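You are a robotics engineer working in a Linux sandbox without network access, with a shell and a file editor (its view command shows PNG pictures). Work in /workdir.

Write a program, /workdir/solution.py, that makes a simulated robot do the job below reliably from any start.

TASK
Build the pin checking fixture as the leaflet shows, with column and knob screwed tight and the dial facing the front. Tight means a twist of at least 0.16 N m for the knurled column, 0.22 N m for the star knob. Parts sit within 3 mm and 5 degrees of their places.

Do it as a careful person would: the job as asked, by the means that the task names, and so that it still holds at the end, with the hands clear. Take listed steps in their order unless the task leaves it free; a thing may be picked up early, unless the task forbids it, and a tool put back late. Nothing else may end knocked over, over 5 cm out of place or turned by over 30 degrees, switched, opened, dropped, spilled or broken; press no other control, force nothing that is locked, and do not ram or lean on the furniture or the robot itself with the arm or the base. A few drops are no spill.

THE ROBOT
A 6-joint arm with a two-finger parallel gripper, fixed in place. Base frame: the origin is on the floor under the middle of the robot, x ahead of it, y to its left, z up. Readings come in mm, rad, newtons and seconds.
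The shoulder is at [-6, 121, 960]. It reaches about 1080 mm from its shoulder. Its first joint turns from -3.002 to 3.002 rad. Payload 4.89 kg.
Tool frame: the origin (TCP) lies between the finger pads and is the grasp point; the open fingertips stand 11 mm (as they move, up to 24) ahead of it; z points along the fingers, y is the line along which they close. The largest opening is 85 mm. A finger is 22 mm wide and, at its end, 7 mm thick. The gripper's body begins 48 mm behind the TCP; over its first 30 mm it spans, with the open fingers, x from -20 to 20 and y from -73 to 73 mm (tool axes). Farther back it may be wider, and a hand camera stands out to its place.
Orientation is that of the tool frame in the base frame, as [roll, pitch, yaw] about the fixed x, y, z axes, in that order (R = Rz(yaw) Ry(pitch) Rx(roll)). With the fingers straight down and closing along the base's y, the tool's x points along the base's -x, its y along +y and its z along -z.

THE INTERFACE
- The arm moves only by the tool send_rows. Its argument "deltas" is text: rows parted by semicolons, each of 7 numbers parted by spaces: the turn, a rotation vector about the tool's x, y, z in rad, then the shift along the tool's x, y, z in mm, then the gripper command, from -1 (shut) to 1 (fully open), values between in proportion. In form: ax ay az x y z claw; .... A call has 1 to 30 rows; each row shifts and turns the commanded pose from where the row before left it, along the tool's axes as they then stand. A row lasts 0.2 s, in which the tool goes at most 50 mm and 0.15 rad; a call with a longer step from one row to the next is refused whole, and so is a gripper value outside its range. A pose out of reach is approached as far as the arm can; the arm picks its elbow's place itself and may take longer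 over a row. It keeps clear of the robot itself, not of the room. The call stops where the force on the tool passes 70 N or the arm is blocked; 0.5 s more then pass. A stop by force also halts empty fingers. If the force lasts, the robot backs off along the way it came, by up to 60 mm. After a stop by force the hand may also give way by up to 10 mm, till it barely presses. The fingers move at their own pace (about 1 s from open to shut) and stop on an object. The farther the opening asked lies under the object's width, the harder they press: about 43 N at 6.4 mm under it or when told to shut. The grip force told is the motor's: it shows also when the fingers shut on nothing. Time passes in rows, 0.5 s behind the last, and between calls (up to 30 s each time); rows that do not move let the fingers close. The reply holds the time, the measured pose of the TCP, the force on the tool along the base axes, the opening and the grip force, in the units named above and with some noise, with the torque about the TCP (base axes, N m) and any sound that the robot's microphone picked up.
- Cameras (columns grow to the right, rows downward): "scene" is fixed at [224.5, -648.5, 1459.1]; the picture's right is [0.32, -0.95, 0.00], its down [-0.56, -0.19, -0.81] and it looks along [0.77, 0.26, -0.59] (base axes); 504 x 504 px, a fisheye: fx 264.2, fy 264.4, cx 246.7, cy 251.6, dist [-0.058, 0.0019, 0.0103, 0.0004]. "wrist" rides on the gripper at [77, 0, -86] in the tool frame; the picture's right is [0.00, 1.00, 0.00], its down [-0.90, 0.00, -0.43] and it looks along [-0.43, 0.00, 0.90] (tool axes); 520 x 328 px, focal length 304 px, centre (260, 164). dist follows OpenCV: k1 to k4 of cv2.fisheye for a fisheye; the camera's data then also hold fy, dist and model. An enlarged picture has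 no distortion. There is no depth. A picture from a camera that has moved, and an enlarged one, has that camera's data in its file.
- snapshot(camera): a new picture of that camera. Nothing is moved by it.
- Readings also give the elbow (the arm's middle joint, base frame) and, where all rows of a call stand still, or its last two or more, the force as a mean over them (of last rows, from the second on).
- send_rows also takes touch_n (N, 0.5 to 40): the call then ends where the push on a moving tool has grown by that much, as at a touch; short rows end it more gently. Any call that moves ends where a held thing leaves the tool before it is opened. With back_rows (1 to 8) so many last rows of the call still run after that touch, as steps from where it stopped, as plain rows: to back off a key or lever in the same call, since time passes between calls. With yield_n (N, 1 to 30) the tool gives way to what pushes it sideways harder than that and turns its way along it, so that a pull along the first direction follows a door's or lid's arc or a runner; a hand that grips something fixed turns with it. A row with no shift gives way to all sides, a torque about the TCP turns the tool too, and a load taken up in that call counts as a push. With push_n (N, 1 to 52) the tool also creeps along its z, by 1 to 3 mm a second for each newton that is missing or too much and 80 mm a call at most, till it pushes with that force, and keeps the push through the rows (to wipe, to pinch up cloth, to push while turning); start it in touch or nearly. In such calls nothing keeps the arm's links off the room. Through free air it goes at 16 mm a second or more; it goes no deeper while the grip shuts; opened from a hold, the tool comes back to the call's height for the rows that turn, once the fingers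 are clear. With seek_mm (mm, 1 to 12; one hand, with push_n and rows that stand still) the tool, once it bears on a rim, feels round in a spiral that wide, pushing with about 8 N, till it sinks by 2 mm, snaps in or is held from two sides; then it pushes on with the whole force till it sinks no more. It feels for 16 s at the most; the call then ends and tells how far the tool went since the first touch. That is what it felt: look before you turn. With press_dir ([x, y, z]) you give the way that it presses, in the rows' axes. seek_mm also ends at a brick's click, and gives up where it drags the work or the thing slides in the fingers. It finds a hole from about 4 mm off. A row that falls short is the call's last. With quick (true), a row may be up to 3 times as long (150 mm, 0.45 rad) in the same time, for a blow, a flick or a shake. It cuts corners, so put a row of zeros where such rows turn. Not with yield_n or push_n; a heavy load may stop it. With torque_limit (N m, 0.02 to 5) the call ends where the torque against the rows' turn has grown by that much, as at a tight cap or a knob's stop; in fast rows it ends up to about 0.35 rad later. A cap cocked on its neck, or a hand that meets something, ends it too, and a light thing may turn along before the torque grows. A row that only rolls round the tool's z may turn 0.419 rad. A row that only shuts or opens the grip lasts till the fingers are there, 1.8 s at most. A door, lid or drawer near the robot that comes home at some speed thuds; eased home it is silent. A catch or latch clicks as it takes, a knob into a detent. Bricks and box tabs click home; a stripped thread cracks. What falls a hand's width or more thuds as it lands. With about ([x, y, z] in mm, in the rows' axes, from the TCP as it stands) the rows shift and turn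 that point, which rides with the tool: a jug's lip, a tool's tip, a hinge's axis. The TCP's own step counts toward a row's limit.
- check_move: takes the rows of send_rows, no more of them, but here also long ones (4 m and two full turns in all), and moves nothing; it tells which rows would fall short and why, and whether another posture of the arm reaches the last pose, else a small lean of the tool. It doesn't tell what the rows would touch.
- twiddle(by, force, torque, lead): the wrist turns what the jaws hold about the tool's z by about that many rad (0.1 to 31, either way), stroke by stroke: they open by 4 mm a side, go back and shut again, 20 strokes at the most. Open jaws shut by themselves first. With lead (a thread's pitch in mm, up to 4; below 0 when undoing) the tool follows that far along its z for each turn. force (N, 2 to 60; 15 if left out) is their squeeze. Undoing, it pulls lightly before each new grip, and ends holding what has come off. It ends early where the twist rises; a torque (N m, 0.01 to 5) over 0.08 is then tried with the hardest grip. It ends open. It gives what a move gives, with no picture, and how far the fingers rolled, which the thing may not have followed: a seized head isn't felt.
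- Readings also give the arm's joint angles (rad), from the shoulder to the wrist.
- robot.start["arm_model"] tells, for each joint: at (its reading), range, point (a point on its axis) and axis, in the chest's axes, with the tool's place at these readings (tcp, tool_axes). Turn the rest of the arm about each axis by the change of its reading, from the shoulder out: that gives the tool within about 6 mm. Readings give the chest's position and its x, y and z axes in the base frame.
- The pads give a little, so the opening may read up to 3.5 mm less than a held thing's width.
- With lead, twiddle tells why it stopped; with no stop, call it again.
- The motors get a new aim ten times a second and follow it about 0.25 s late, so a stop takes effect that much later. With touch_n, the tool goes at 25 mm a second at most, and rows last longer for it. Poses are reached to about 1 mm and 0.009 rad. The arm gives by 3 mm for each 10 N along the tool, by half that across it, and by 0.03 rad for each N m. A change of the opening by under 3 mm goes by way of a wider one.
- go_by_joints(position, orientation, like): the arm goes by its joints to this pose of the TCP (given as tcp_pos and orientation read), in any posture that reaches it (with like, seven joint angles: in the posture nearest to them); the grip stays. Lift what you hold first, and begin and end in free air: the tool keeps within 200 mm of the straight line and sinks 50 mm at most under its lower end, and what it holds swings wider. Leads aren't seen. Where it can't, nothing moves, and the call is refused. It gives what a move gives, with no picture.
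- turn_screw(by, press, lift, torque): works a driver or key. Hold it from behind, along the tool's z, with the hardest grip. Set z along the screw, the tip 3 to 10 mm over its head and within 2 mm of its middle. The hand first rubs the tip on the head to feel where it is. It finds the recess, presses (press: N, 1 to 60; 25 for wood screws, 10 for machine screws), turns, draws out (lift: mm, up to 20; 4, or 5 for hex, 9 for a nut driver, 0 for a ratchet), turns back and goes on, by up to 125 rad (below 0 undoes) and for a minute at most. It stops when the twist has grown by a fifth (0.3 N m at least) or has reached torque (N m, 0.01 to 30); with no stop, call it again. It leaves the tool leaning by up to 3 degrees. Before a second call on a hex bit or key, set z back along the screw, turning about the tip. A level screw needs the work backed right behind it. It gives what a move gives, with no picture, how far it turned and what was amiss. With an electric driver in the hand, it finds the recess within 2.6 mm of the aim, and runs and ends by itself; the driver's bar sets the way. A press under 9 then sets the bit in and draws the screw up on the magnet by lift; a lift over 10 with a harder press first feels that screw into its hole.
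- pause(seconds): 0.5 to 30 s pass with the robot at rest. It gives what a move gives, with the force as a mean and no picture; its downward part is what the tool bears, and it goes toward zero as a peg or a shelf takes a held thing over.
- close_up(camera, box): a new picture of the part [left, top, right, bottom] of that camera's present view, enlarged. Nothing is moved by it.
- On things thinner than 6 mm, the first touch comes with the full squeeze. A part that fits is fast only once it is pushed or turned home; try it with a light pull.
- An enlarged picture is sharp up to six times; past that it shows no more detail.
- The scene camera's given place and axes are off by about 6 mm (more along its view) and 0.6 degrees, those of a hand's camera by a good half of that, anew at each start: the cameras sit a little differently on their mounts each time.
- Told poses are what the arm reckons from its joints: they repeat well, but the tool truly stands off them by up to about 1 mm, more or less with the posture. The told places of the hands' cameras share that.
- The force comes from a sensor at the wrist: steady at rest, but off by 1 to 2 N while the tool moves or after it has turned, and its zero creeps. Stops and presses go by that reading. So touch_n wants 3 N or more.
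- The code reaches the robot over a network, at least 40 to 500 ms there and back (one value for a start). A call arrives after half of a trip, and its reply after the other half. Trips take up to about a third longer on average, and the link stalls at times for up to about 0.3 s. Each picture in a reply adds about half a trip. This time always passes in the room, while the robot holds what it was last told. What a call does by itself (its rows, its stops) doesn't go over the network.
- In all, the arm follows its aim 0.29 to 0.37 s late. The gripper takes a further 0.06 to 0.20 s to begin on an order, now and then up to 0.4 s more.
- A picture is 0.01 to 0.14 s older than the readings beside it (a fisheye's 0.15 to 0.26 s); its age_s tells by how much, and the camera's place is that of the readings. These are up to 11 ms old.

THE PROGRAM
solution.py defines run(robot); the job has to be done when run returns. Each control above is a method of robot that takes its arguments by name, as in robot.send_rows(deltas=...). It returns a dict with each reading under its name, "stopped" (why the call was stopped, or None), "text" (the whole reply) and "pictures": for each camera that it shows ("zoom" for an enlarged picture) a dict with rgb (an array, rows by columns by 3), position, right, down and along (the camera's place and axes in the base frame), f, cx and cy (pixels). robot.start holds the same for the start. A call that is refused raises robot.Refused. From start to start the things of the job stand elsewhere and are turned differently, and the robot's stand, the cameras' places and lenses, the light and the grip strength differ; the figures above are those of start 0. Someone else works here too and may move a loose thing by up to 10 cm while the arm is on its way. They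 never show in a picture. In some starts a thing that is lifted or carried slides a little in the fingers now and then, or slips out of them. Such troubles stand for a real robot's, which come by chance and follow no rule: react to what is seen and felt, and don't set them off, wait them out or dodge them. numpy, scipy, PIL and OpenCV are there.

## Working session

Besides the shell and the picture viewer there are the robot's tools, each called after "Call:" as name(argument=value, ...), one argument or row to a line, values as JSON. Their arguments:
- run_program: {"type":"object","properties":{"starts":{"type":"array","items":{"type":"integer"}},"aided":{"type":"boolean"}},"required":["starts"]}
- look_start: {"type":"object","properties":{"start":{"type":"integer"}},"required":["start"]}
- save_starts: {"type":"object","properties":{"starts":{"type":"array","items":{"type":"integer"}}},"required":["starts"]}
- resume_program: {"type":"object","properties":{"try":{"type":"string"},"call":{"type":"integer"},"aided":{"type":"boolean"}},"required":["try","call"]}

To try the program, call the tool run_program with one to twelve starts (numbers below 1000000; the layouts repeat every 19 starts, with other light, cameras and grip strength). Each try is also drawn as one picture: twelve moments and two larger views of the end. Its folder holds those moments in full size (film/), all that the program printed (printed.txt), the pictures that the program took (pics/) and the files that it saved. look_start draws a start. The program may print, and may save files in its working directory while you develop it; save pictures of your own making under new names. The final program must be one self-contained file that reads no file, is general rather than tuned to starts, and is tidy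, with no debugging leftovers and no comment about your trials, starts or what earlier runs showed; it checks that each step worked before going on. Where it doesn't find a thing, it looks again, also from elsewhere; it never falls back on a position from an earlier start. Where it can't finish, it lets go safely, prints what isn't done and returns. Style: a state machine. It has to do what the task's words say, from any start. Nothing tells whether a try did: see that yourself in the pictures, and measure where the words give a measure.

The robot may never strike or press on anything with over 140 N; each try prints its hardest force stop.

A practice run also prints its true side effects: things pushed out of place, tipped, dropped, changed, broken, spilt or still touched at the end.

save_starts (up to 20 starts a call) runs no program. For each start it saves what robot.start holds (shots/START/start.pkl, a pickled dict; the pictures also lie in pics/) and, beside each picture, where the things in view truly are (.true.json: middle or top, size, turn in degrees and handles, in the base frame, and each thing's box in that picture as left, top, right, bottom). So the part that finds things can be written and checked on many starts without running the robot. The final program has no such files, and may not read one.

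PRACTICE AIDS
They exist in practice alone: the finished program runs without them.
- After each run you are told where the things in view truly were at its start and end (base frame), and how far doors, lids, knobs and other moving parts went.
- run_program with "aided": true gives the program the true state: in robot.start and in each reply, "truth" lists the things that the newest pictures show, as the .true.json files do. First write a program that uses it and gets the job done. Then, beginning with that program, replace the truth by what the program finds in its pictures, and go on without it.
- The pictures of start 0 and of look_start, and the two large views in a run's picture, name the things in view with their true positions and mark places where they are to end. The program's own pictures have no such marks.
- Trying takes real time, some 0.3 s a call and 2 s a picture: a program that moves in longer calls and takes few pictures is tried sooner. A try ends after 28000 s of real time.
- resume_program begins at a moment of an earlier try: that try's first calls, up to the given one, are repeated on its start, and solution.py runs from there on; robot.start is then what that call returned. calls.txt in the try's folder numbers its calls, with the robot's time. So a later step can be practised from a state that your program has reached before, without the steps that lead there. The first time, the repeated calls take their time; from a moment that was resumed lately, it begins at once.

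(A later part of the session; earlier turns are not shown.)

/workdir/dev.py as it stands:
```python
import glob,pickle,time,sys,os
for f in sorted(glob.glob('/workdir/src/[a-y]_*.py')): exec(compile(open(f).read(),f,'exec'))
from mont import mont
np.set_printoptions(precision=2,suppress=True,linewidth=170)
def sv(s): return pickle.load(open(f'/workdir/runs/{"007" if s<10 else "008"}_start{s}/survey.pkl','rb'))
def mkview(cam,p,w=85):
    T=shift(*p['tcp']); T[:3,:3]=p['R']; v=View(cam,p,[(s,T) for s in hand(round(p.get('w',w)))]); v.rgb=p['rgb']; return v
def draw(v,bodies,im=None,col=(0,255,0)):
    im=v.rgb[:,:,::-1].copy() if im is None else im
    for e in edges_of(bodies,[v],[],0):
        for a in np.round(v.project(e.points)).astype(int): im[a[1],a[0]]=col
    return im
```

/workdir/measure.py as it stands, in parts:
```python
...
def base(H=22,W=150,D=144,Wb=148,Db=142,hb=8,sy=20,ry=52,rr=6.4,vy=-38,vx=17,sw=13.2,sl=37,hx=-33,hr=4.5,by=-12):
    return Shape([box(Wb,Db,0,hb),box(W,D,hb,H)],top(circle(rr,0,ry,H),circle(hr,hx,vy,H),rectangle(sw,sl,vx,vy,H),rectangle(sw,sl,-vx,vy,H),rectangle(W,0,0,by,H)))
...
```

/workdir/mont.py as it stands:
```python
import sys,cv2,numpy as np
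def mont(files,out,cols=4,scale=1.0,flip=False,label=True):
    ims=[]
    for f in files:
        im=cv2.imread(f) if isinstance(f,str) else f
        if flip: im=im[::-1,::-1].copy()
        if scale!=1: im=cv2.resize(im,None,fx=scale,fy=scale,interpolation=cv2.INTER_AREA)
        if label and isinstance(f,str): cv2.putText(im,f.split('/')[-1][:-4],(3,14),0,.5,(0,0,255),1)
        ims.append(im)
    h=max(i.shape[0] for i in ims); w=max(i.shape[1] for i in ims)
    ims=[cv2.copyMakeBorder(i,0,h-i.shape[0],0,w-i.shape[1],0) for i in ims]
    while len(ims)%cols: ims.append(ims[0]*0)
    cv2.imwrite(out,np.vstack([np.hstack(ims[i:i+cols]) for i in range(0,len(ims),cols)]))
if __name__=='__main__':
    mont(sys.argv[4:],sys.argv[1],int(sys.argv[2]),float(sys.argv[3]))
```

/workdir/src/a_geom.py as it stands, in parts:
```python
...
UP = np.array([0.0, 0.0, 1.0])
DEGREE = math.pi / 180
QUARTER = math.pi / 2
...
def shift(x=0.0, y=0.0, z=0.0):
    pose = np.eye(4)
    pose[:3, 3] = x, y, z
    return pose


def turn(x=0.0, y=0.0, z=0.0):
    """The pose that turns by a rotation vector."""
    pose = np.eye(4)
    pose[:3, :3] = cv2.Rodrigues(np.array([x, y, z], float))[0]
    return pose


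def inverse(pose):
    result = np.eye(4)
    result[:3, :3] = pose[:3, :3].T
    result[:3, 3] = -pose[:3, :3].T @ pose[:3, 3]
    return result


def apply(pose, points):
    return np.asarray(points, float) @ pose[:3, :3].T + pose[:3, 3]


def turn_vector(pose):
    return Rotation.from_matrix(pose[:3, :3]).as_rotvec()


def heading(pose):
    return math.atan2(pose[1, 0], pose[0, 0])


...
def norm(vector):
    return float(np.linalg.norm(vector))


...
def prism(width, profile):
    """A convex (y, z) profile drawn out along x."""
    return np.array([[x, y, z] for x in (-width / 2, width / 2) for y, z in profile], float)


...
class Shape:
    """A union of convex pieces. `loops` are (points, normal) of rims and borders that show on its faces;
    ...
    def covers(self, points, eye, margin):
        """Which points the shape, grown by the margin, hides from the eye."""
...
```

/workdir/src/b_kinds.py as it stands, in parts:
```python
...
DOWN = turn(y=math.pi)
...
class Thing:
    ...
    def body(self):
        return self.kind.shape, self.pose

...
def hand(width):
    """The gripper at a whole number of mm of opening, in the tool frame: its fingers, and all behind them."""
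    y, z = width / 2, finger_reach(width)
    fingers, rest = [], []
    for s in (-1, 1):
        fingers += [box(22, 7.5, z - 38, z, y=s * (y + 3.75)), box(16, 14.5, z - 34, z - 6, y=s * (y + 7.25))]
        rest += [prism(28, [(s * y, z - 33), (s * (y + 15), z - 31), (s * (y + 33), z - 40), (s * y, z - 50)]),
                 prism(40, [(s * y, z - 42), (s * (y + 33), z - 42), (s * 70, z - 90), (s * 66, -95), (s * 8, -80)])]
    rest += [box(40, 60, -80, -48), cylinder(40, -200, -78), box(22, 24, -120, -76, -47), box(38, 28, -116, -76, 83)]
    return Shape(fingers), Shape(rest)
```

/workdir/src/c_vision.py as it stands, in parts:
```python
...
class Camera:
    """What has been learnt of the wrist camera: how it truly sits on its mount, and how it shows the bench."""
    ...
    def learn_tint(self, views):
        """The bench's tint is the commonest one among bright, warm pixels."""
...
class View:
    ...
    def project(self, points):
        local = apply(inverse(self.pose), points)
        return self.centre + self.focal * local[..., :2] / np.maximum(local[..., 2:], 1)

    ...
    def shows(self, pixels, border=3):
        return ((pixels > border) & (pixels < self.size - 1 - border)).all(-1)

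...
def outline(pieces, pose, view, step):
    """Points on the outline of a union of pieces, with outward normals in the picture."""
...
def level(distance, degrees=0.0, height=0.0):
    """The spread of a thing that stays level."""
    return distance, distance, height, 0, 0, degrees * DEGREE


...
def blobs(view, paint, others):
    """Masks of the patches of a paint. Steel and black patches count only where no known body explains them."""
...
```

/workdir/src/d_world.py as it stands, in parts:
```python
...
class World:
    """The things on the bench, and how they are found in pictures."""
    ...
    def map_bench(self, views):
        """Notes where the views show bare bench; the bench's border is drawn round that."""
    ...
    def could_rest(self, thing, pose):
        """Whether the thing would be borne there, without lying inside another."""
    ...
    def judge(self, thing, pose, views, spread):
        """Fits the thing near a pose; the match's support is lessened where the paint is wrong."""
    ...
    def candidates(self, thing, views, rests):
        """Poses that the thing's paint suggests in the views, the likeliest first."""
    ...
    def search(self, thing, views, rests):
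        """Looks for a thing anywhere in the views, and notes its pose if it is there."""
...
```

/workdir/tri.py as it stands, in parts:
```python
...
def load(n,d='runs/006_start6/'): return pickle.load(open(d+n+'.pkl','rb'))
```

```bash
cd /workdir && cat > dbg1.py <<'EOF'
from dev import *
pics=sv(6); cam=Camera(); views=[mkview(cam,p) for p in pics]; cam.learn_tint(views); w=World(); w.map_bench(views)
print(cam.bench_tint, w.border.reshape(-1,2))
truth={(t['name'],tuple(t['centre'])):t for p in pics for t in p['truth']}
for k in truth: print(k, truth[k].get('yaw'))
c=w.candidates(w.base,views,w.base.kind.rests); print(len(c))
for v in views:
    print([b.sum() for b in blobs(v,'slate',[])], v.told[:3,3], np.linalg.det(v.told[:3,:3]))
for pose in c[:3]:
    print(pose[:3,3], heading(pose)/DEGREE)
    m=w.judge(w.base,pose,views,level(20,9)); print(m, w.could_rest(w.base,m.pose))
EOF
OMP_NUM_THREADS=1 python dbg1.py
```

```text
[0.05 0.17] [[ 920.  535.]
 [ 360.  535.]
 [ 360. -380.]
 [ 380. -390.]
 [ 880. -490.]
 [ 915. -490.]
 [ 920.  235.]]
('fixture base', (594.0, 110.0, 759.0)) -90.0
('vee block', (485.0, 22.0, 753.0)) -86.0
('vee block', (468.0, 77.0, 753.0)) 19.0
('reference pin', (524.0, 377.0, 763.0)) -18.0
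('end stop', (561.0, 209.0, 764.0)) -26.0
('guide rod', (641.0, -59.0, 788.0)) -93.0
('height sleeve', (755.0, 117.0, 750.0)) -156.0
('gauge arm', (434.0, -77.0, 747.0)) -157.0
('thick washer', (721.0, 39.0, 744.0)) -54.0
('brass bush', (633.0, -292.0, 751.0)) 110.0
('dial gauge', (723.0, -85.0, 750.0)) 1.0
('knurled column', (739.0, 190.0, 783.0)) 142.0
('star knob', (724.0, 279.0, 752.0)) 87.0
('pin cradle', (524.0, 377.0, 750.0)) -108.0
('parts block', (636.0, -138.0, 767.0)) -93.0
('leaflet', (892.0, 15.0, 873.0)) -91.0
24
[np.int64(2089)] [ 241.6   -0.4 1199.6] 1.0000000000000002
[np.int64(3695), np.int64(48)] [ 241.6   -0.5 1199.6] 1.0000000000000002
[np.int64(4227)] [ 242.4  420.3 1199.2] 1.0000000000000002
[] [ 242.4  420.2 1199.2] 1.0
[np.int64(460), np.int64(47), np.int64(89), np.int64(406), np.int64(14180)] [ 520.9  420.1 1199.6] 1.0
[] [ 520.9  420.  1199.6] 0.9999999999999993
[np.int64(357), np.int64(312), np.int64(64), np.int64(44), np.int64(818), np.int64(809), np.int64(394), np.int64(5947)] [ 522.1   -0.3 1199.2] 1.0000000000000002
[np.int64(359), np.int64(307), np.int64(44), np.int64(86), np.int64(817), np.int64(393), np.int64(17006)] [ 522.1   -0.2 1199.2] 1.0000000000000007
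[587.76 112.33 740.  ] -90.00000000000001
Match(pose=array([[ -0.  ,   1.  ,   0.  , 587.76],
       [ -1.  ,  -0.  ,   0.  , 112.33],
       [  0.  ,   0.  ,   1.  , 740.  ],
       [  0.  ,   0.  ,   0.  ,   1.  ]]), support=0.0, seen=0.0) True
[588.22 107.12 740.  ] -80.00000000000003
Match(pose=array([[  0.17,   0.98,   0.  , 588.22],
       [ -0.98,   0.17,   0.  , 107.12],
       [  0.  ,   0.  ,   1.  , 740.  ],
       [  0.  ,   0.  ,   0.  ,   1.  ]]), support=0.0, seen=0.0) True
[588.22 117.54 740.  ] -100.0
Match(pose=array([[ -0.17,   0.98,   0.  , 588.22],
       [ -0.98,  -0.17,   0.  , 117.54],
       [  0.  ,   0.  ,   1.  , 740.  ],
       [  0.  ,   0.  ,   0.  ,   1.  ]]), support=0.0, seen=0.0) True
```

```bash
cd /workdir && cat > dbg1.py <<'EOF'
from dev import *
pics=sv(6); cam=Camera(); views=[mkview(cam,p) for p in pics]; cam.learn_tint(views); w=World(); w.map_bench(views)
c=w.candidates(w.base,views,w.base.kind.rests); pose=c[0]; sh=w.base.kind.shape
for v in views[:3]:
    pts,n=outline(sh.groups[0],pose,v,3); print(len(pts), v.shows(v.project(pts)).sum())
    for s,p in v.hand: print(s.covers(apply(inverse(p),pts),apply(inverse(p),v.eye),.6).sum(), apply(inverse(p),v.eye))
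EOF
OMP_NUM_THREADS=1 python dbg1.py
```

```text
194 73
0 [ 77.64  -0.42 -85.93]
194 [ 77.64  -0.42 -85.93]
194 125
0 [ 77.64  -0.52 -85.93]
194 [ 77.64  -0.52 -85.93]
169 107
16 [ 77.56  -0.51 -85.83]
169 [ 77.56  -0.51 -85.83]
```

```bash
cd /workdir && python - <<'EOF'
import re
s=open('src/b_kinds.py').read()
s=s.replace('''in the tool frame: its fingers, and all behind them."""''','''in the tool frame: its fingers, their links and its body."""''')
s=s.replace("fingers, rest = [], []","fingers, links = [], []").replace("        rest += [prism(28","        links += [prism(28").replace("                 prism(40, [(s * y, z - 42)","                  prism(40, [(s * y, z - 42)")
s=s.replace("    rest += [box(40, 60","    body = [box(40, 60").replace("return Shape(fingers), Shape(rest)","return Shape(fingers), Shape(links), Shape(body)")
open('src/b_kinds.py','w').write(s)
s=open('dev.py').read()
s=s.replace("hand(round(p.get('w',w)))]","hand(round(p.get('w',w)))[:2]]")
open('dev.py','w').write(s)
EOF
time OMP_NUM_THREADS=1 python t_survey.py
```

```text
0 16s base: s=0.61 seen=1.00 d=8 dy=0 | block: s=0.96 seen=1.00 d=8 dy=0 | gauge arm: s=1.00 seen=1.00 d=8 dy=0 | dial gauge: s=0.87 seen=1.00 d=8 dy=2 | end stop: s=0.89 seen=1.00 d=8 dy=0 | left vee block: s=0.84 seen=1.00 d=8 dy=1 | right vee block: s=0.61 seen=1.00 d=9 dy=0 | star knob: s=0.99 seen=1.00 d=8 dy=1 | height sleeve: s=0.79 seen=1.00 d=9 dy=0 | brass bush: s=0.98 seen=1.00 d=8 dy=0 | thick washer: s=1.00 seen=1.00 d=8 dy=0 | knurled column: s=0.26 seen=0.70 d=239 dy=0 | guide rod: s=0.88 seen=0.71 d=8 dy=0
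1 20s base: s=0.60 seen=1.00 d=4 dy=0 | gauge arm: s=0.73 seen=0.83 d=4 dy=1 | end stop: s=0.63 seen=1.00 d=5 dy=0 | height sleeve: s=0.68 seen=1.00 d=5 dy=0 | knurled column: s=0.75 seen=1.00 d=6 dy=0 | reference pin: s=0.75 seen=0.63 d=367 dy=0
2 9s base: s=0.61 seen=0.87 d=6 dy=1 | thick washer: s=1.00 seen=0.86 d=7 dy=0 | guide rod: s=0.49 seen=0.72 d=5 dy=0 | reference pin: s=0.27 seen=1.00 d=962 dy=0
3 11s gauge arm: s=0.92 seen=1.00 d=3 dy=180 | guide rod: s=0.64 seen=0.72 d=3 dy=0
4 15s base: s=0.46 seen=1.00 d=5 dy=0 | block: s=0.66 seen=1.00 d=4 dy=0 | gauge arm: s=0.44 seen=1.00 d=5 dy=0 | height sleeve: s=0.72 seen=1.00 d=0 dy=0 | guide rod: s=0.22 seen=0.73 d=2 dy=0 | reference pin: s=0.92 seen=0.53 d=872 dy=0
5 20s base: s=0.73 seen=1.00 d=7 dy=0 | left vee block: s=0.65 seen=1.00 d=6 dy=1 | right vee block: s=0.74 seen=1.00 d=6 dy=1 | thick washer: s=0.66 seen=1.00 d=2 dy=0 | knurled column: s=0.75 seen=1.00 d=2 dy=0 | reference pin: s=0.74 seen=1.00 d=7 dy=0
6 21s base: s=0.41 seen=0.79 d=9 dy=0 | block: s=0.68 seen=1.00 d=5 dy=0 | cradle: s=0.85 seen=1.00 d=7 dy=1 | dial gauge: s=0.92 seen=1.00 d=8 dy=2 | end stop: s=0.73 seen=1.00 d=5 dy=0 | left vee block: s=0.90 seen=1.00 d=7 dy=0 | right vee block: s=0.71 seen=1.00 d=7 dy=1 | star knob: s=0.67 seen=1.00 d=7 dy=1 | height sleeve: s=0.74 seen=1.00 d=9 dy=0 | thick washer: s=0.75 seen=1.00 d=6 dy=0 | knurled column: s=0.24 seen=0.95 d=367 dy=0 | reference pin: s=0.87 seen=0.61 d=796 dy=0
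7 14s base: s=0.38 seen=1.00 d=5 dy=7 | block: s=0.75 seen=1.00 d=1 dy=1 | cradle: s=0.69 seen=1.00 d=3 dy=0 | dial gauge: s=0.96 seen=0.51 d=25 dy=0 | end stop: s=0.64 seen=1.00 d=5 dy=0 | star knob: s=0.71 seen=1.00 d=3 dy=2 | brass bush: s=0.72 seen=1.00 d=4 dy=0 | knurled column: s=0.65 seen=1.00 d=6 dy=0 | guide rod: s=0.17 seen=0.71 d=5 dy=0 | reference pin: s=1.00 seen=0.40 d=591 dy=0
8 14s gauge arm: s=0.69 seen=1.00 d=1 dy=0 | left vee block: s=0.81 seen=1.00 d=2 dy=8 | right vee block: s=0.67 seen=1.00 d=4 dy=1 | guide rod: s=0.65 seen=0.74 d=1 dy=0 | reference pin: s=1.00 seen=1.00 d=857 dy=0
9 16s base: s=0.57 seen=1.00 d=2 dy=0 | block: s=0.72 seen=1.00 d=3 dy=1 | gauge arm: s=0.67 seen=1.00 d=5 dy=0 | thick washer: s=0.72 seen=0.41 d=528 dy=0 | reference pin: s=0.90 seen=1.00 d=845 dy=0
10 13s base: s=0.58 seen=1.00 d=3 dy=0 | block: s=0.96 seen=0.87 d=-1 dy=0 | right vee block: s=0.58 seen=0.47 d=7 dy=8 | knurled column: s=0.56 seen=0.66 d=744 dy=0 | reference pin: s=0.42 seen=1.00 d=198 dy=0
11 15s base: s=0.55 seen=0.92 d=7 dy=1 | block: s=0.72 seen=0.66 d=4 dy=0 | gauge arm: s=0.92 seen=1.00 d=2 dy=180 | end stop: s=0.71 seen=1.00 d=6 dy=0 | right vee block: s=0.77 seen=1.00 d=8 dy=0 | brass bush: s=0.33 seen=1.00 d=335 dy=0 | thick washer: s=0.53 seen=1.00 d=9 dy=0 | knurled column: s=0.48 seen=0.66 d=737 dy=0 | guide rod: s=0.26 seen=1.00 d=350 dy=0 | reference pin: s=0.68 seen=1.00 d=5 dy=0
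12 19s base: s=0.31 seen=0.91 d=18 dy=0 | gauge arm: s=0.57 seen=1.00 d=5 dy=1 | end stop: s=0.71 seen=1.00 d=5 dy=0 | right vee block: s=0.71 seen=1.00 d=6 dy=1 | star knob: s=0.72 seen=1.00 d=5 dy=1 | height sleeve: s=0.68 seen=1.00 d=5 dy=0 | brass bush: s=0.65 seen=1.00 d=4 dy=0 | thick washer: s=0.62 seen=1.00 d=3 dy=0 | knurled column: s=0.65 seen=1.00 d=6 dy=0 | reference pin: s=0.79 seen=0.59 d=930 dy=0
13 8s reference pin: s=0.92 seen=0.48 d=885 dy=0
14 7s gauge arm: s=0.92 seen=1.00 d=1 dy=180 | brass bush: s=1.00 seen=0.59 d=16 dy=0
15 10s base: s=0.72 seen=0.78 d=7 dy=0 | knurled column:none | guide rod: s=0.54 seen=0.72 d=5 dy=0 | reference pin: s=1.00 seen=0.53 d=790 dy=0
16 16s base: s=0.50 seen=0.87 d=5 dy=0 | dial gauge: s=0.57 seen=1.00 d=45 dy=0 | right vee block: s=0.60 seen=1.00 d=4 dy=6 | height sleeve: s=0.69 seen=1.00 d=4 dy=0 | knurled column: s=0.72 seen=1.00 d=5 dy=0 | guide rod: s=0.59 seen=0.74 d=4 dy=0 | reference pin: s=0.34 seen=1.00 d=846 dy=0
17 22s base: s=0.48 seen=0.82 d=4 dy=1 | block: s=0.63 seen=1.00 d=5 dy=0 | cradle: s=0.96 seen=1.00 d=9 dy=0 | brass bush: s=0.71 seen=1.00 d=3 dy=0 | knurled column:none | reference pin: s=0.99 seen=1.00 d=799 dy=0
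18 16s base: s=0.70 seen=1.00 d=3 dy=1 | right vee block: s=0.68 seen=1.00 d=2 dy=0 | guide rod: s=0.68 seen=0.70 d=3 dy=0 | reference pin: s=0.91 seen=1.00 d=895 dy=0
real	2m25.130s
user	4m24.607s
sys	0m1.855s
```

```bash
cd /workdir && python - <<'EOF'
import pickle,numpy as np
np.set_printoptions(precision=3,suppress=True)
for s in (0,3,11):
    d=pickle.load(open(f'shots/{s}/start.pkl','rb'))
    m=d['arm_model']
    print(d['tcp_pos'],d['joint angles'],d['chest position'],d['elbow'])
    if s==0: print(m); print(d.keys())
import glob
print({tuple(pickle.load(open(f,'rb'))['chest position']) for f in glob.glob('shots/*/start.pkl')})
print([np.round(pickle.load(open(f,'rb'))['tcp_pos']) for f in sorted(glob.glob('shots/*/start.pkl'))])
EOF
cat solution.py | head -70
```

```text
[331.9, 299.0, 1035.9] [0.496, -0.236, 0.0, 2.053, 1.817, 1.571, 0.494] [-0.0, -0.0, 960.0] [-29.9, -40.9, 1372.8]
{'at': [0.49515, -0.2351, 0.0, 2.05163, 1.81724, 1.5708, 0.49463], 'range': [[-2.96706, 2.96706], [-1.65806, 1.95477], [0.0, 0.0], [0.03491, 2.86234], [-1.15192, 4.76475], [-2.96706, 2.96706], [-3.05433, 3.05433]], 'point': [[60.0, 0.0, 0.0], [-5.6, 121.4, 0.0], [-5.6, 121.4, 0.0], [-30.4, -40.9, 413.3], [304.1, 139.8, 317.9], [243.8, 251.5, 317.9], [331.9, 299.1, 218.0]], 'axis': [[0.0, 0.0, 1.0], [-0.4751, 0.8799, 0.0], [0.0, 0.0, 0.0], [-0.4751, 0.8799, 0.0], [0.4751, -0.8799, 0.0], [-0.8799, -0.4751, -0.0007], [0.0006, 0.0004, -1.0]], 'slides': [False, False, False, False, False, False, False], 'tcp': [331.9, 299.1, 75.9], 'tool_axes': [[-1.0, -0.0005, -0.0006], [-0.0005, 1.0, 0.0004], [0.0006, 0.0004, -1.0]]}
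dict_keys(['stopped', 'text', 'time', 'tcp_pos', 'orientation', 'wrist_force', 'wrist_torque', 'width', 'finger_force', 'joint angles', 'elbow', 'chest position', 'chest axes', 'pictures', 'arm_model'])
[166.8, 423.4, 1049.4] [1.012, -0.155, 0.0, 1.953, 1.798, 1.571, 1.012] [0.1, 0.2, 960.0] [19.0, -52.2, 1380.0]
[378.3, 207.8, 1034.9] [0.22, -0.302, 0.0, 2.101, 1.799, 1.573, 0.22] [-0.0, -0.1, 960.0] [-65.2, -20.9, 1365.8]
{(-0.1, -0.1, 959.8), (0.1, 0.2, 960.0), (0.0, -0.2, 960.2), (0.1, -0.0, 959.9), (0.1, -0.1, 960.2), (0.1, 0.0, 960.0), (0.2, -0.0, 959.8), (0.0, -0.1, 960.0), (-0.0, -0.0, 960.0), (0.1, -0.1, 960.0), (0.1, -0.2, 960.0), (-0.1, -0.0, 960.0), (-0.1, 0.1, 960.0), (0.0, -0.1, 960.1), (0.0, 0.1, 959.9), (0.2, 0.0, 960.1)}
[array([ 332.,  299., 1036.]), array([ 269.,  529., 1017.]), array([567., -68., 999.]), array([ 378.,  208., 1035.]), array([ 501.,  246., 1020.]), array([ 561.,    0., 1085.]), array([ 246.,  408., 1008.]), array([ 604.,   11., 1043.]), array([ 613.,   13., 1013.]), array([ 552.,   98., 1026.]), array([417., 250., 996.]), array([ 454.,  301., 1009.]), array([ 167.,  423., 1049.]), array([ 270.,  430., 1091.]), array([ 528.,  189., 1026.]), array([ 601.,  177., 1034.]), array([ 309.,  514., 1064.]), array([ 526.,   79., 1078.]), array([ 268.,  379., 1052.])]
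import numpy as np, cv2, pickle, time, json
from scipy.spatial.transform import Rotation as Rot
np.set_printoptions(precision=2,suppress=True)
def Rm(o): return Rot.from_euler('xyz',o).as_matrix()
def down(yaw,tilt=0):
    c,s=np.cos(yaw),np.sin(yaw)
    return np.array([[c,-s,0],[s,c,0],[0,0,1]])@np.diag([-1.,1,-1])@Rot.from_rotvec([0,-np.radians(tilt),0]).as_matrix()
class Arm:
    def __init__(s,robot):
        s.r=robot; s.take(robot.start); s.g=1
    def take(s,r):
        s.last=r; s.p=np.array(r['tcp_pos'],float); s.R=Rm(r['orientation']); return r
    def move(s,p=None,R=None,g=None,step=45,astep=.14,still=0,**kw):
        R=s.R if R is None else R
        p=s.p if p is None else np.array(p,float)
        if g is not None: s.g=g
        rv=Rot.from_matrix(s.R.T@R).as_rotvec()
        n=int(max(1,np.ceil(np.linalg.norm(p-s.p)/step),np.ceil(np.linalg.norm(rv)/astep)))
        d=(p-s.p)/n; rows=[]; Rc=s.R
        for i in range(n):
            rows.append(' '.join('%.5f'%v for v in [*(rv/n),*(Rc.T@d),s.g])); Rc=Rc@Rot.from_rotvec(rv/n).as_matrix()
        rows+=['0 0 0 0 0 0 %f'%s.g]*still
        for i in range(0,len(rows),30):
            s.take(s.r.send_rows(deltas=';'.join(rows[i:i+30]),**kw))
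            if s.last['stopped']: break
        return s.last
    def zoom(s,name,P,sz):
        cam=s.p+s.R@np.array([77,0,-86.]); d=s.R.T@(np.array(P)-cam)
        z=d@[-.43,0,.903]; u=260+304*d[1]/z; v=164+304*(d@[-.903,0,-.43])/z
        h=min(164,max(27.4,sz/2*304/z)); w=h*520/328
        u=np.clip(u,w,520-w); v=np.clip(v,h,328-h)
        r=s.r.close_up(camera='wrist',box=[u-w,v-h,u+w,v+h]); pic=r['pictures']['zoom']; pic['tcp']=s.p; pic['R']=s.R; pic['truth']=r.get('truth'); save(name,pic); return pic
def save(name,pic): cv2.imwrite(name+'.png',pic['rgb'][:,:,::-1]); pickle.dump(pic,open(name+'.pkl','wb'))
def run(robot):
    a=Arm(robot); pics=[]
    P=np.array([560,-120,1080.])
    for yaw,g in ((0,1),(1.57,1),(1.57,-.1),(1.57,-.65)):
        a.move(P,down(yaw-.4),g=g,still=6)
        s=robot.start['pictures']['scene']; d=P+[0,0,55]-s['position']; q=np.array([d@s['right'],d@s['down'],d@s['along']])
        u=cv2.fisheye.projectPoints(q.reshape(1,1,3),np.zeros(3),np.zeros(3),np.array([[s['f'],0,s['cx']],[0,s['fy'],s['cy']],[0,0,1]]),np.array(s['dist']))[0].ravel()
        r=robot.close_up(camera='scene',box=[u[0]-65,u[1]-65,u[0]+65,u[1]+65]); pic=r['pictures']['zoom']; pic['tcp']=a.p; pic['R']=a.R; pic['w']=a.last['width']; pics.append(pic)
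        pic=robot.snapshot(camera='wrist')['pictures']['wrist']; pic['tcp']=a.p; pic['R']=a.R; pic['w']=a.last['width']; pics.append(pic)
    pickle.dump(pics,open('grip.pkl','wb'))
```

View /workdir/pics/leaflet.png

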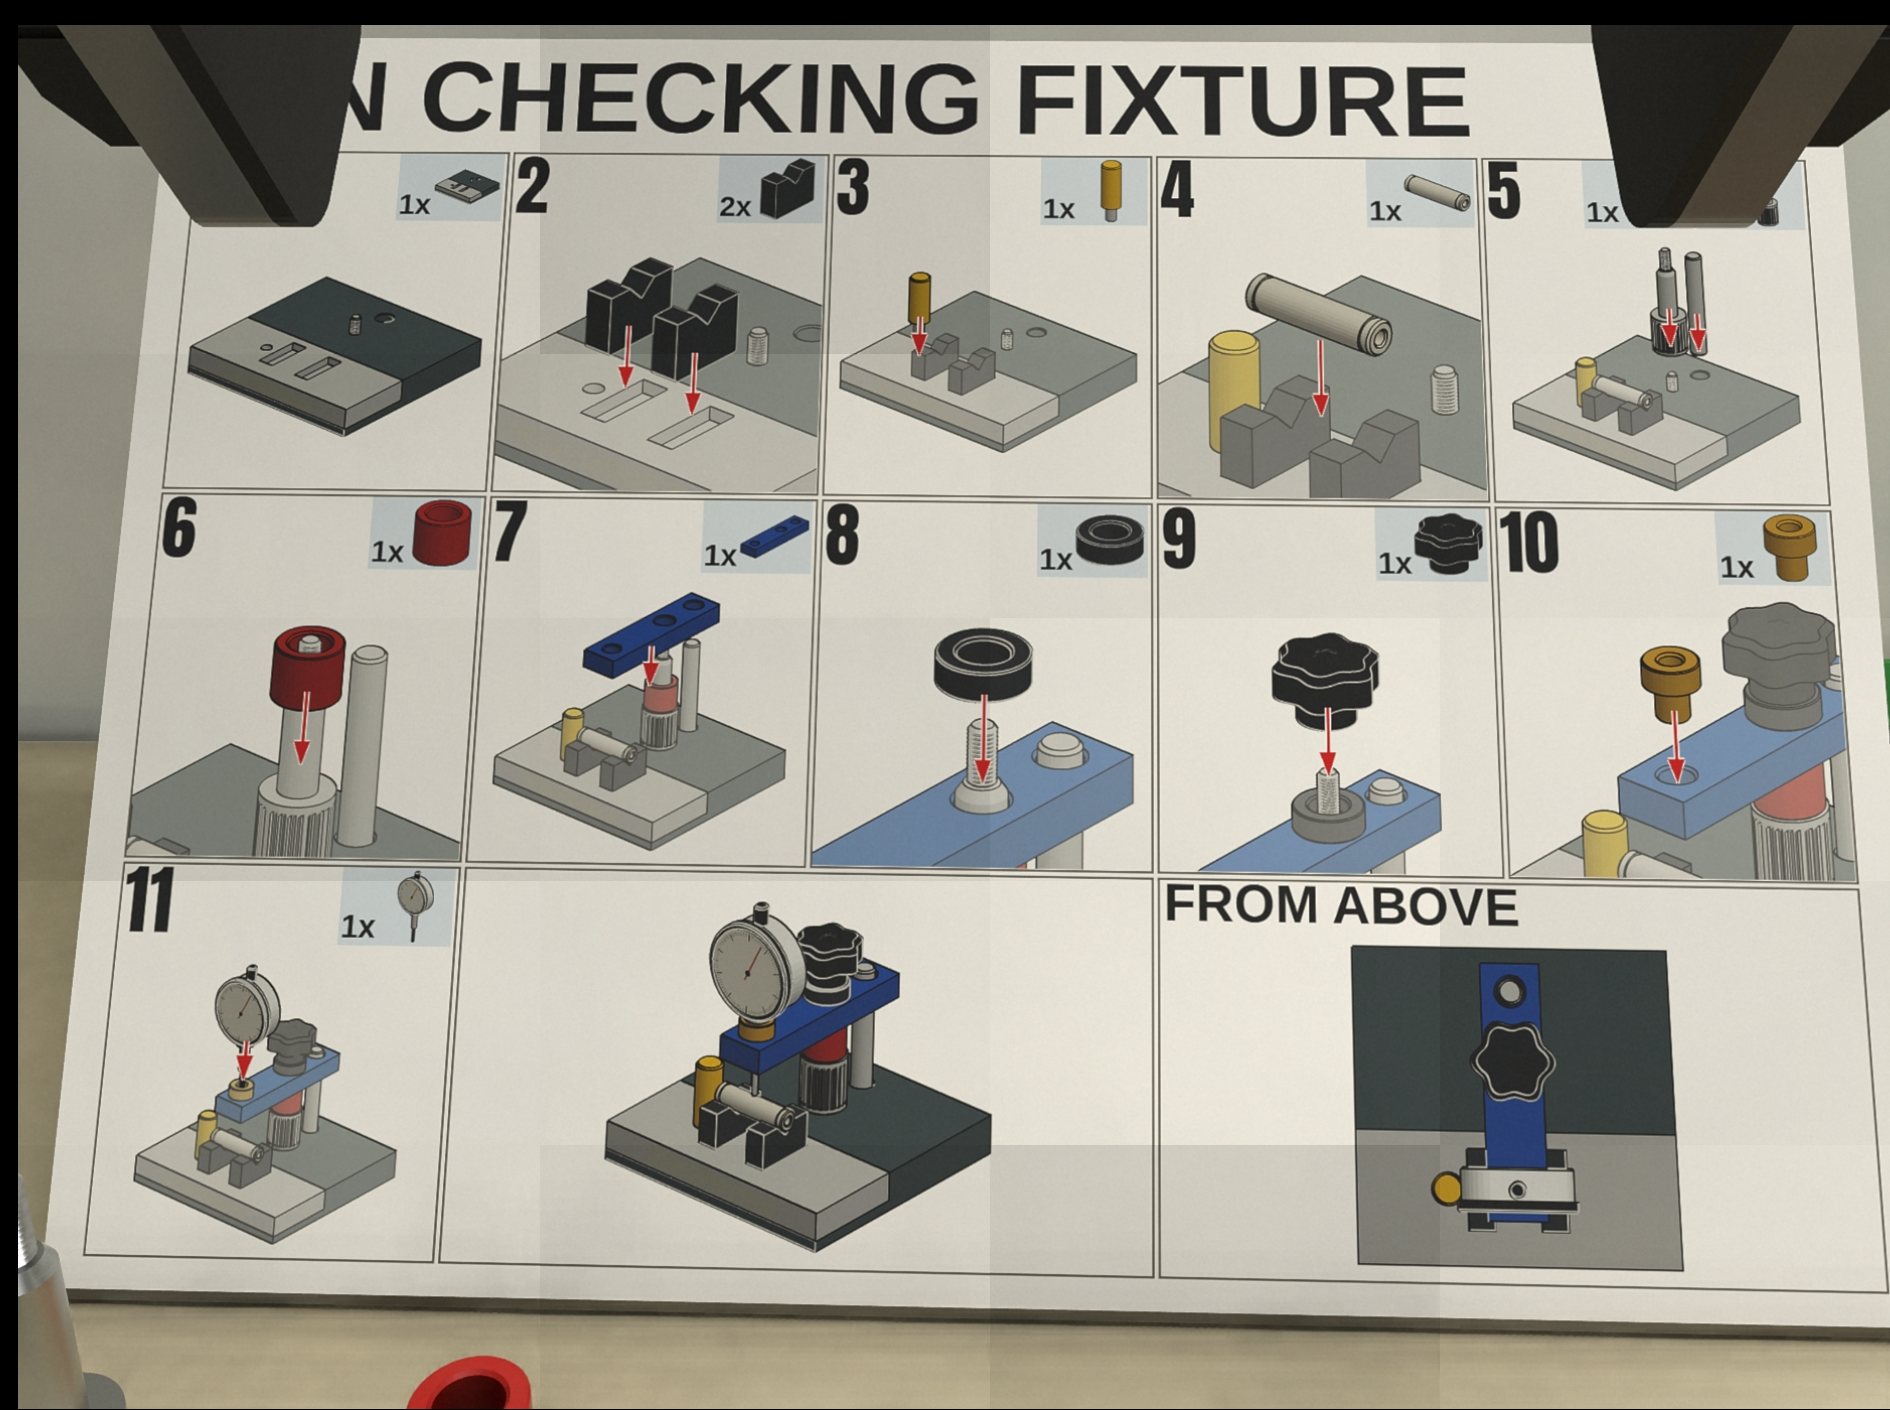

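```bash
cd /workdir && ls runs/009_start6 runs/009_start6/pics && head -5 runs/009_start6/calls.txt | cut -c1-250 && cat runs/009_start6/pics/*.json | head -c 900; df -h /workdir | tail -1; python - <<'EOF'
from dev import *
pics=pickle.load(open('runs/009_start6/grip.pkl','rb'))
for f in sorted(glob.glob('runs/009_start6/pics/*.png')):
    im=cv2.imread(f)[:,:,::-1]; print(f,[bool(im.shape==p['rgb'].shape and (im==p['rgb']).all()) for p in pics].count(True))
print(pics[1].keys())
for s in range(19):
    T={(t['name'],tuple(t['centre'])):t for p in sv(s) for t in p['truth']}
    r=sorted((round(math.hypot(c[0]-60,c[1])),n) for n,c in T)
    b=[(c,T[n,c]['yaw']) for n,c in T if n=='fixture base']
    print(s,r[0],b)
print(T[list(T)[0]])
EOF
```

```text
runs/009_start6:
calls.txt
film
film.png
grip.pkl
pics
printed.txt
solution.py

runs/009_start6/pics:
000_scene.json
000_scene.png
000_wrist.json
000_wrist.png
002_zoom.json
002_zoom.png
003_wrist.json
003_wrist.png
006_zoom.json
006_zoom.png
007_wrist.json
007_wrist.png
009_zoom.json
009_zoom.png
010_wrist.json
010_wrist.png
013_zoom.json
013_zoom.png
014_wrist.json
014_wrist.png
1 3.6 s send_rows
2 4.1 s close_up
3 4.7 s snapshot
4 9.6 s send_rows
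5 10.1 s close_up
{"position": [399.6, -494.2, 1301.7], "right": [0.9981, 0.0613, 0.0], "down": [0.0087, -0.1417, -0.9899], "along": [-0.0607, 0.988, -0.1419], "f": 264.2, "cx": 246.7, "cy": 251.6, "fy": 264.4, "dist": [-0.058, 0.0019, 0.0103, 0.0004], "model": "fisheye", "age_s": 0.203}{"position": [523.9, 176.3, 1120.3], "right": [-0.0001, 1.0, -0.0008], "down": [0.9026, 0.0005, 0.4303], "along": [0.4303, -0.0007, -0.9026], "f": 303.9, "cx": 260.0, "cy": 164.0, "age_s": 0.048}{"position": [399.6, -494.2, 1301.7], "right": [0.9981, 0.0613, 0.0], "down": [0.0087, -0.1417, -0.9899], "along": [-0.0607, 0.988, -0.1419], "f": 645.8, "cx": -119.7, "cy": 8.9, "age_s": 0.198}{"position": [489.0, -90.4, 1165.6], "right": [0.3891, 0.9212, -0.0011], "down": [0.8318, -0.3507, 0.4302], "along": [0.3959, -0.1683, -0.9027], "f": 303.9, "cx": 260.0, "cy": 164.0, "age_s": 0.046}{"position": [399.6, -494.2, 1301.7], "righ/dev/vda        252G  1.7G   80G   3% /
runs/009_start6/pics/000_scene.png 0
runs/009_start6/pics/000_wrist.png 0
runs/009_start6/pics/002_zoom.png 1
runs/009_start6/pics/003_wrist.png 1
runs/009_start6/pics/006_zoom.png 1
runs/009_start6/pics/007_wrist.png 1
runs/009_start6/pics/009_zoom.png 1
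runs/009_start6/pics/010_wrist.png 1
runs/009_start6/pics/013_zoom.png 1
runs/009_start6/pics/014_wrist.png 1
dict_keys(['position', 'right', 'down', 'along', 'f', 'cx', 'cy', 'age_s', 'rgb', 'tcp', 'R', 'w'])
0 (471, 'gauge arm') [((707.0, 178.0, 759.0), -88.0)]
1 (458, 'vee block') [((725.0, 133.0, 759.0), -164.0)]
2 (527, 'dial gauge') [((831.0, 247.0, 759.0), -5.0)]
3 (419, 'brass bush') [((566.0, 21.0, 759.0), 30.0)]
4 (443, 'end stop') [((481.0, 290.0, 759.0), 56.0)]
5 (469, 'dial gauge') [((751.0, 122.0, 759.0), -105.0)]
6 (382, 'gauge arm') [((594.0, 110.0, 759.0), -90.0)]
7 (499, 'end stop') [((765.0, 202.0, 759.0), 110.0)]
8 (304, 'end stop') [((454.0, 459.0, 759.0), 24.0)]
9 (273, 'end stop') [((544.0, 210.0, 759.0), -90.0)]
10 (567, 'gauge arm') [((674.0, 278.0, 759.0), 160.0)]
11 (570, 'thick washer') [((641.0, 129.0, 759.0), -87.0)]
12 (450, 'dial gauge') [((539.0, 235.0, 759.0), -17.0)]
13 (453, 'gauge arm') [((484.0, 356.0, 759.0), 88.0)]
14 (484, 'end stop') [((597.0, 211.0, 759.0), 112.0)]
15 (407, 'gauge arm') [((612.0, 266.0, 759.0), 82.0)]
16 (617, 'gauge arm') [((638.0, 240.0, 759.0), -1.0)]
17 (353, 'gauge arm') [((570.0, 344.0, 759.0), -100.0)]
18 (400, 'brass bush') [((464.0, 191.0, 759.0), -106.0)]
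{'name': 'fixture base', 'centre': [464.0, 191.0, 759.0], 'size': [150.0, 144.0, 38.0], 'yaw': -106.0, 'tilt': 0, 'foot_top_z': [740.0, 778.0]}
```

```bash
cd /workdir && cat > src/e_arm.py <<'EOF'


# ---------------------------------------------------------------- the arm

SHOULDER = np.array([60.0, 0.0, 960.0])
UPPER_ARM, FOREARM, WRIST_OFFSET, WRIST_LINK, HAND_LENGTH = 425.0, 392.0, 134.0, 100.0, 242.0
CAMERA_MOUNT = shift(77, 0, -86) @ turn(y=-0.4447) @ turn(z=QUARTER)
OPEN = 85


class Trouble(Exception):
    """A step didn't go as planned."""


class Posture:
    """How the arm stands, with its elbow up, for a pose of the tool."""

    def __init__(self, pose):
        self.pose = pose
        pointing = pose[:3, 2]
        self.wrist = pose[:3, 3] - HAND_LENGTH * pointing
        x, y, _ = self.wrist - SHOULDER
        swing = math.atan2(y, x) - math.asin(min(1.0, WRIST_OFFSET / math.hypot(x, y)))
        self.outward = np.array([math.cos(swing), math.sin(swing), 0])
        self.sideways = np.array([-math.sin(swing), math.cos(swing), 0])
        along_link = self.sideways @ pose[:3, :2]
        self.roll = math.atan2(along_link[0], along_link[1])
        link = pose[:3, :2] @ [-math.cos(self.roll), math.sin(self.roll)]
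        self.knuckle = self.wrist - WRIST_LINK * link
        out, up = (self.knuckle - SHOULDER) @ self.outward, self.knuckle[2] - SHOULDER[2]
        self.span = max(math.hypot(out, up), 1.0)
        cosine = (UPPER_ARM ** 2 + self.span ** 2 - FOREARM ** 2) / (2 * UPPER_ARM * self.span)
        self.shoulder_angle = math.atan2(out, up) - math.acos(np.clip(cosine, -1, 1))

    @property
    def slack(self):
        """About how many mm the tool is inside what the arm reaches without coming near the robot's body."""
        return min(806 - self.span, self.span - 128, (self.shoulder_angle + 0.52) * 300)

    @property
    def reachable(self):
        return self.slack > 0 and abs(self.roll) < 2.98

    @property
    def links(self):
        """Centres of balls, 60 mm in radius, that hold the wrist and the forearm."""
        elbow = SHOULDER + UPPER_ARM * (math.sin(self.shoulder_angle) * self.outward + math.cos(self.shoulder_angle) * UP)
        forearm = np.linspace(self.knuckle - WRIST_OFFSET * self.sideways, elbow, 6)
        return np.vstack([self.wrist, self.wrist + 50 * self.pose[:3, 2], self.knuckle, forearm])

    @property
    def polar(self):
        """The TCP's bearing, radius and height, the tool's lean outward and sideways, and its roll."""
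        x, y, _ = self.pose[:3, 3] - SHOULDER
        bearing = math.atan2(y, x)
        lean = (turn(z=-bearing) @ self.pose)[:2, 2]
        return np.array([bearing, math.hypot(x, y), self.pose[2, 3], *lean, self.roll])

    @classmethod
    def at(cls, polar):
        bearing, radius, height, outward, sideways, roll = polar
        lean = math.hypot(outward, sideways)
        tip = np.array([sideways, -outward]) * math.asin(lean) / max(lean, 1e-9)
        pose = shift(*SHOULDER[:2]) @ turn(z=bearing) @ shift(radius, 0, height) @ turn(*tip) @ DOWN
        return cls(pose @ turn(z=roll - cls(pose).roll))


def steps_between(start, end, length, angle=0.13):
    """Poses along the straight way from start to end, at most a length and an angle apart."""
    way, vector = end[:3, 3] - start[:3, 3], turn_vector(inverse(start) @ end)
    count = max(1, math.ceil(norm(way) / length), math.ceil(norm(vector) / angle))
    return [shift(*way * k / count) @ start @ turn(*vector * k / count) for k in range(1, count + 1)]


class Arm:
    """The robot's controls, by poses in the base frame, and its newest readings."""

    def __init__(self, robot):
        self.robot = robot
        self.opening = OPEN
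        self.note(robot.start)

    def note(self, reply):
        self.reply = reply
        self.pose = shift(*reply['tcp_pos'])
        self.pose[:3, :3] = Rotation.from_euler('xyz', reply['orientation']).as_matrix()
        self.width = reply['width']
        return reply

    @property
    def height(self):
        return self.pose[2, 3]

    def follow(self, poses, rests=1, **options):
        """Goes through the poses, a row for each, and returns why it was stopped, if it was."""
        poses = list(poses) + [poses[-1]] * rests
        for first in range(0, len(poses), 30):
            chain = [poses[first - 1] if first else self.pose] + poses[first:first + 30]
            steps = [inverse(a) @ b for a, b in zip(chain, chain[1:])]
            rows = [[*turn_vector(step), *step[:3, 3], 2 * self.opening / OPEN - 1] for step in steps]
            self.note(self.robot.send_rows(deltas=';'.join(' '.join(f'{v:.5f}' for v in row) for row in rows), **options))
            if self.reply['stopped']:
                return self.reply['stopped']
        return None

    def glide(self, goal, step=20, **options):
        return self.follow(steps_between(self.pose, goal, step), **options)

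    def miss(self, goal):
        """How far the tool is from a pose, in mm, with each degree counted as one more."""
        return norm(goal[:3, 3] - self.pose[:3, 3]) + norm(turn_vector(inverse(goal) @ self.pose)) / DEGREE

    def settle(self, goal):
        for _ in range(3):
            if self.miss(goal) > 0.3:
                self.glide(goal, 5)

    def set_opening(self, opening, rests=0):
        self.opening = float(np.clip(opening, 0, OPEN))
        self.follow([self.pose], rests)
EOF
cat > z_dev.py <<'EOF'


# ---------------------------------------------------------------- development only
import pickle, time, traceback
np.set_printoptions(precision=2, suppress=True, linewidth=200)


class Recorder:
    def __init__(self, robot):
        self._robot, self.start, self.Refused = robot, robot.start, robot.Refused
        self.log = [('start', {}, self._lean(robot.start))]

    def _lean(self, reply):
        return {k: ({n: {a: b for a, b in p.items() if a != 'rgb'} for n, p in v.items()} if k == 'pictures' else v)
                for k, v in reply.items()}

    def __getattr__(self, name):
        def call(**kw):
            try:
                reply = getattr(self._robot, name)(**kw)
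            except self.Refused as e:
                self.log.append((name, kw, {'refused': str(e)}))
                raise
            self.log.append((name, kw, self._lean(reply)))
            return reply
        return call
EOF
cat src/a_geom.py src/b_kinds.py src/e_arm.py > solution.py; cat >> solution.py <<'EOF'
def run(robot):
    a=Arm(robot)
    print('roll',Posture(a.pose).roll,a.reply['joint angles'],Posture(a.pose).shoulder_angle)
    print(np.round(a.pose@CAMERA_MOUNT,3), {k:v for k,v in robot.start['pictures']['wrist'].items() if k!='rgb'})
    def go(pol):
        p0=Posture(a.pose).polar; n=int(max(abs(np.array(pol)-p0)/[.04,25,25,.06,.06,.08]))+1
        r=a.follow([Posture.at(p).pose for p in np.linspace(p0,pol,n+1)[1:]]); g=Posture.at(pol).pose; m=a.miss(g); a.settle(g); print('go',r,round(m,2),round(a.miss(g),2))
    def check(pols):
        ch=[a.pose]+[Posture.at(p).pose for p in pols]
        rows=[[*turn_vector(inverse(x)@y),*(inverse(x)@y)[:3,3],1] for x,y in zip(ch,ch[1:])]
        try: return robot.check_move(deltas=';'.join(' '.join('%.5f'%v for v in r) for r in rows))
        except robot.Refused as e: return {'text':str(e)}
    import re
    first=True
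    for b in (-.7,-.35,0,.35,.7,1.05):
        go([b,560,1050,0,0,0])
        for h in (770,850,930,1010,1090):
            pols=[[b,r,h,0,0,0] for r in range(480,190,-10)]
            r=check(pols)
            if first: print(r); first=False
            m=re.search(r'[Rr]ows? (\d+)',r['text'])
            if m: P=Posture.at(pols[int(m.group(1))-1]); print(b,h,'r',P.polar[1].round(),'q2 %.2f span %.0f'%(P.shoulder_angle,P.span),r['text'][:110])
            else: print(b,h,r['text'][:80])
    go([0,560,1050,0,0,0])
    for R in (400,600,800):
      for lean in ((-.5,0),(-.77,0),(.77,0),(0,.77),(0,-.77),(-.6,.6),(-.6,-.6)):
        pols=[[0,R,850,0,0,0],[0,R,850,*lean,0]]+[[0,R,850,*lean,q] for q in (-.5,-1,-1.5,-2,-2.5,-2.9,-1.5,0,.5,1,1.5,2,2.5,2.9)]
        P=Posture.at(pols[1]); print(R,lean,'slack %.0f'%P.slack,check(pols)['text'][:150])
EOF
```

```text
(no output)
```

Call:
run_program(
  starts=[6],
)

```text
start 6: the program ran to its end; ended at 84 s after 79 calls; force stops 0; side effects: none; picture: runs/010_start6/film.png
truly, at the start (base frame, mm): fixture base middle [594.0, 110.0, 759.0], turned -90.0 degrees; vee block middle [485.0, 22.0, 753.0], turned -86.0 degrees; vee block middle [468.0, 77.0, 753.0], turned 19.0 degrees; reference pin middle [524.0, 377.0, 763.0], turned -18.0 degrees; end stop middle [561.0, 209.0, 764.0], turned -26.0 degrees; guide rod middle [641.0, -59.0, 788.0], turned -93.0 degrees; height sleeve middle [755.0, 117.0, 750.0], turned -156.0 degrees; gauge arm middle [434.0, -77.0, 747.0], turned -157.0 degrees; thick washer middle [721.0, 39.0, 744.0], turned -54.0 degrees; brass bush middle [633.0, -292.0, 751.0], turned 110.0 degrees; dial gauge middle [723.0, -85.0, 750.0], turned 1.0 degrees; knurled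 column middle [739.0, 190.0, 783.0], turned 142.0 degrees; star knob middle [724.0, 279.0, 752.0], turned 87.0 degrees; pin cradle middle [524.0, 377.0, 750.0], turned -108.0 degrees; leaflet middle [892.0, 15.0, 873.0], turned -91.0 degrees; parts block middle [636.0, -138.0, 767.0], turned -93.0 degrees
truly, at the end (base frame, mm): fixture base middle [594.0, 110.0, 759.0], turned -90.0 degrees; vee block middle [485.0, 22.0, 753.0], turned -86.0 degrees; vee block middle [468.0, 77.0, 753.0], turned 19.0 degrees; end stop middle [561.0, 209.0, 764.0], turned -26.0 degrees; guide rod middle [641.0, -59.0, 788.0], turned -93.0 degrees; height sleeve middle [755.0, 117.0, 750.0], turned -156.0 degrees; gauge arm middle [434.0, -77.0, 747.0], turned -157.0 degrees; thick washer middle [721.0, 39.0, 744.0], turned -54.0 degrees; brass bush middle [633.0, -292.0, 751.0], turned 110.0 degrees; dial gauge middle [723.0, -85.0, 750.0], turned 1.0 degrees; knurled column middle [739.0, 190.0, 783.0], turned 142.0 degrees; star knob middle [724.0, 279.0, 752.0], turned 87.0 degrees; parts block middle [636.0, -138.0, 767.0], turned -93.0 degrees; leaflet middle [892.0, 15.0, 873.0], turned -91.0 degrees
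 short by 5.0 mm and 0.017 rad; no clear
0.7 1010 every row is in reach
0.7 1090 every row is in reach
go None 1.05 2.06
1.05 770 r 270.0 q2 0.03 span 144 would fall short: row 22, 23, 24, 25, 26, 27, 28, 29 (row 22: the arm would meet the robot's body; short by 4.
1.05 850 r 220.0 q2 -0.66 span 152 would fall short: row 27, 28, 29 (row 27: the arm would meet the robot's body; short by 10.0 mm and 0.035 rad;
1.05 930 r 310.0 q2 -0.41 span 278 would fall short: row 18, 19, 20, 21, 22, 23, 24, 25, 26, 27, 28, 29 (row 18: the arm would meet the robot's b
1.05 1010 r 350.0 q2 -0.37 span 368 would fall short: row 14, 15, 16, 17, 18, 19, 20, 21, 22, 23, 24, 25, 26, 27, 28, 29 (row 14: the arm would me
1.05 1090 r 370.0 q2 -0.35 span 445 would fall short: row 12, 13, 14, 15, 16, 17, 18, 19, 20, 21, 22, 23, 24, 25, 26, 27, 28, 29 (row 12: the arm 
go None 2.78 0.61
400 (-0.5, 0) slack 243 every row is in reach
400 (-0.77, 0) slack 286 every row is in reach
400 (0.77, 0) slack -31 would fall short: row 2, 3, 4, 5, 6, 7, 8, 9, 10, 11, 12, 13, 14, 15, 16 (row 2: the arm would meet the robot's body; short by 0.0 mm and 0.314 rad; a
400 (0, 0.77) slack 226 every row is in reach
400 (0, -0.77) slack 199 every row is in reach
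400 (-0.6, 0.6) slack 302 every row is in reach
400 (-0.6, -0.6) slack 308 every row is in reach
600 (-0.5, 0) slack 167 every row is in reach
600 (-0.77, 0) slack 85 every row is in reach
600 (0.77, 0) slack 199 every row is in reach
600 (0, 0.77) slack 270 every row is in reach
600 (0, -0.77) slack 289 every row is in reach
600 (-0.6, 0.6) slack 108 every row is in reach
600 (-0.6, -0.6) slack 118 every row is in reach
800 (-0.5, 0) slack -32 would fall short: row 2, 3, 4, 5, 6, 7, 8, 9, 10, 11, 12, 13, 14, 15, 16 (row 2: joint 3 at its end (1 is at the shoulder); short by 2.0 mm and 0.07 r
800 (-0.77, 0) slack -115 would fall short: row 2, 3, 4, 5, 6, 7, 8, 9, 10, 11, 12, 13, 14, 15, 16 (row 2: joint 3 at its end (1 is at the shoulder); short by 1.0 mm and 0.436 
800 (0.77, 0) slack 271 every row is in reach
800 (0, 0.77) slack 81 every row is in reach
800 (0, -0.77) slack 93 every row is in reach
800 (-0.6, 0.6) slack -89 would fall short: row 2, 3, 4, 5, 6, 7, 8, 9, 10, 11, 12, 13, 14, 15, 16 (row 2: joint 3 at its end (1 is at the shoulder); short by 1.0 mm and 0.471 
800 (-0.6, -0.6) slack -80 would fall short: row 2, 3, 4, 5, 6, 7, 8, 9, 10, 11, 12, 13, 14, 15, 16 (row 2: joint 3 at its end (1 is at the shoulder); short by 1.0 mm and 0.489
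```

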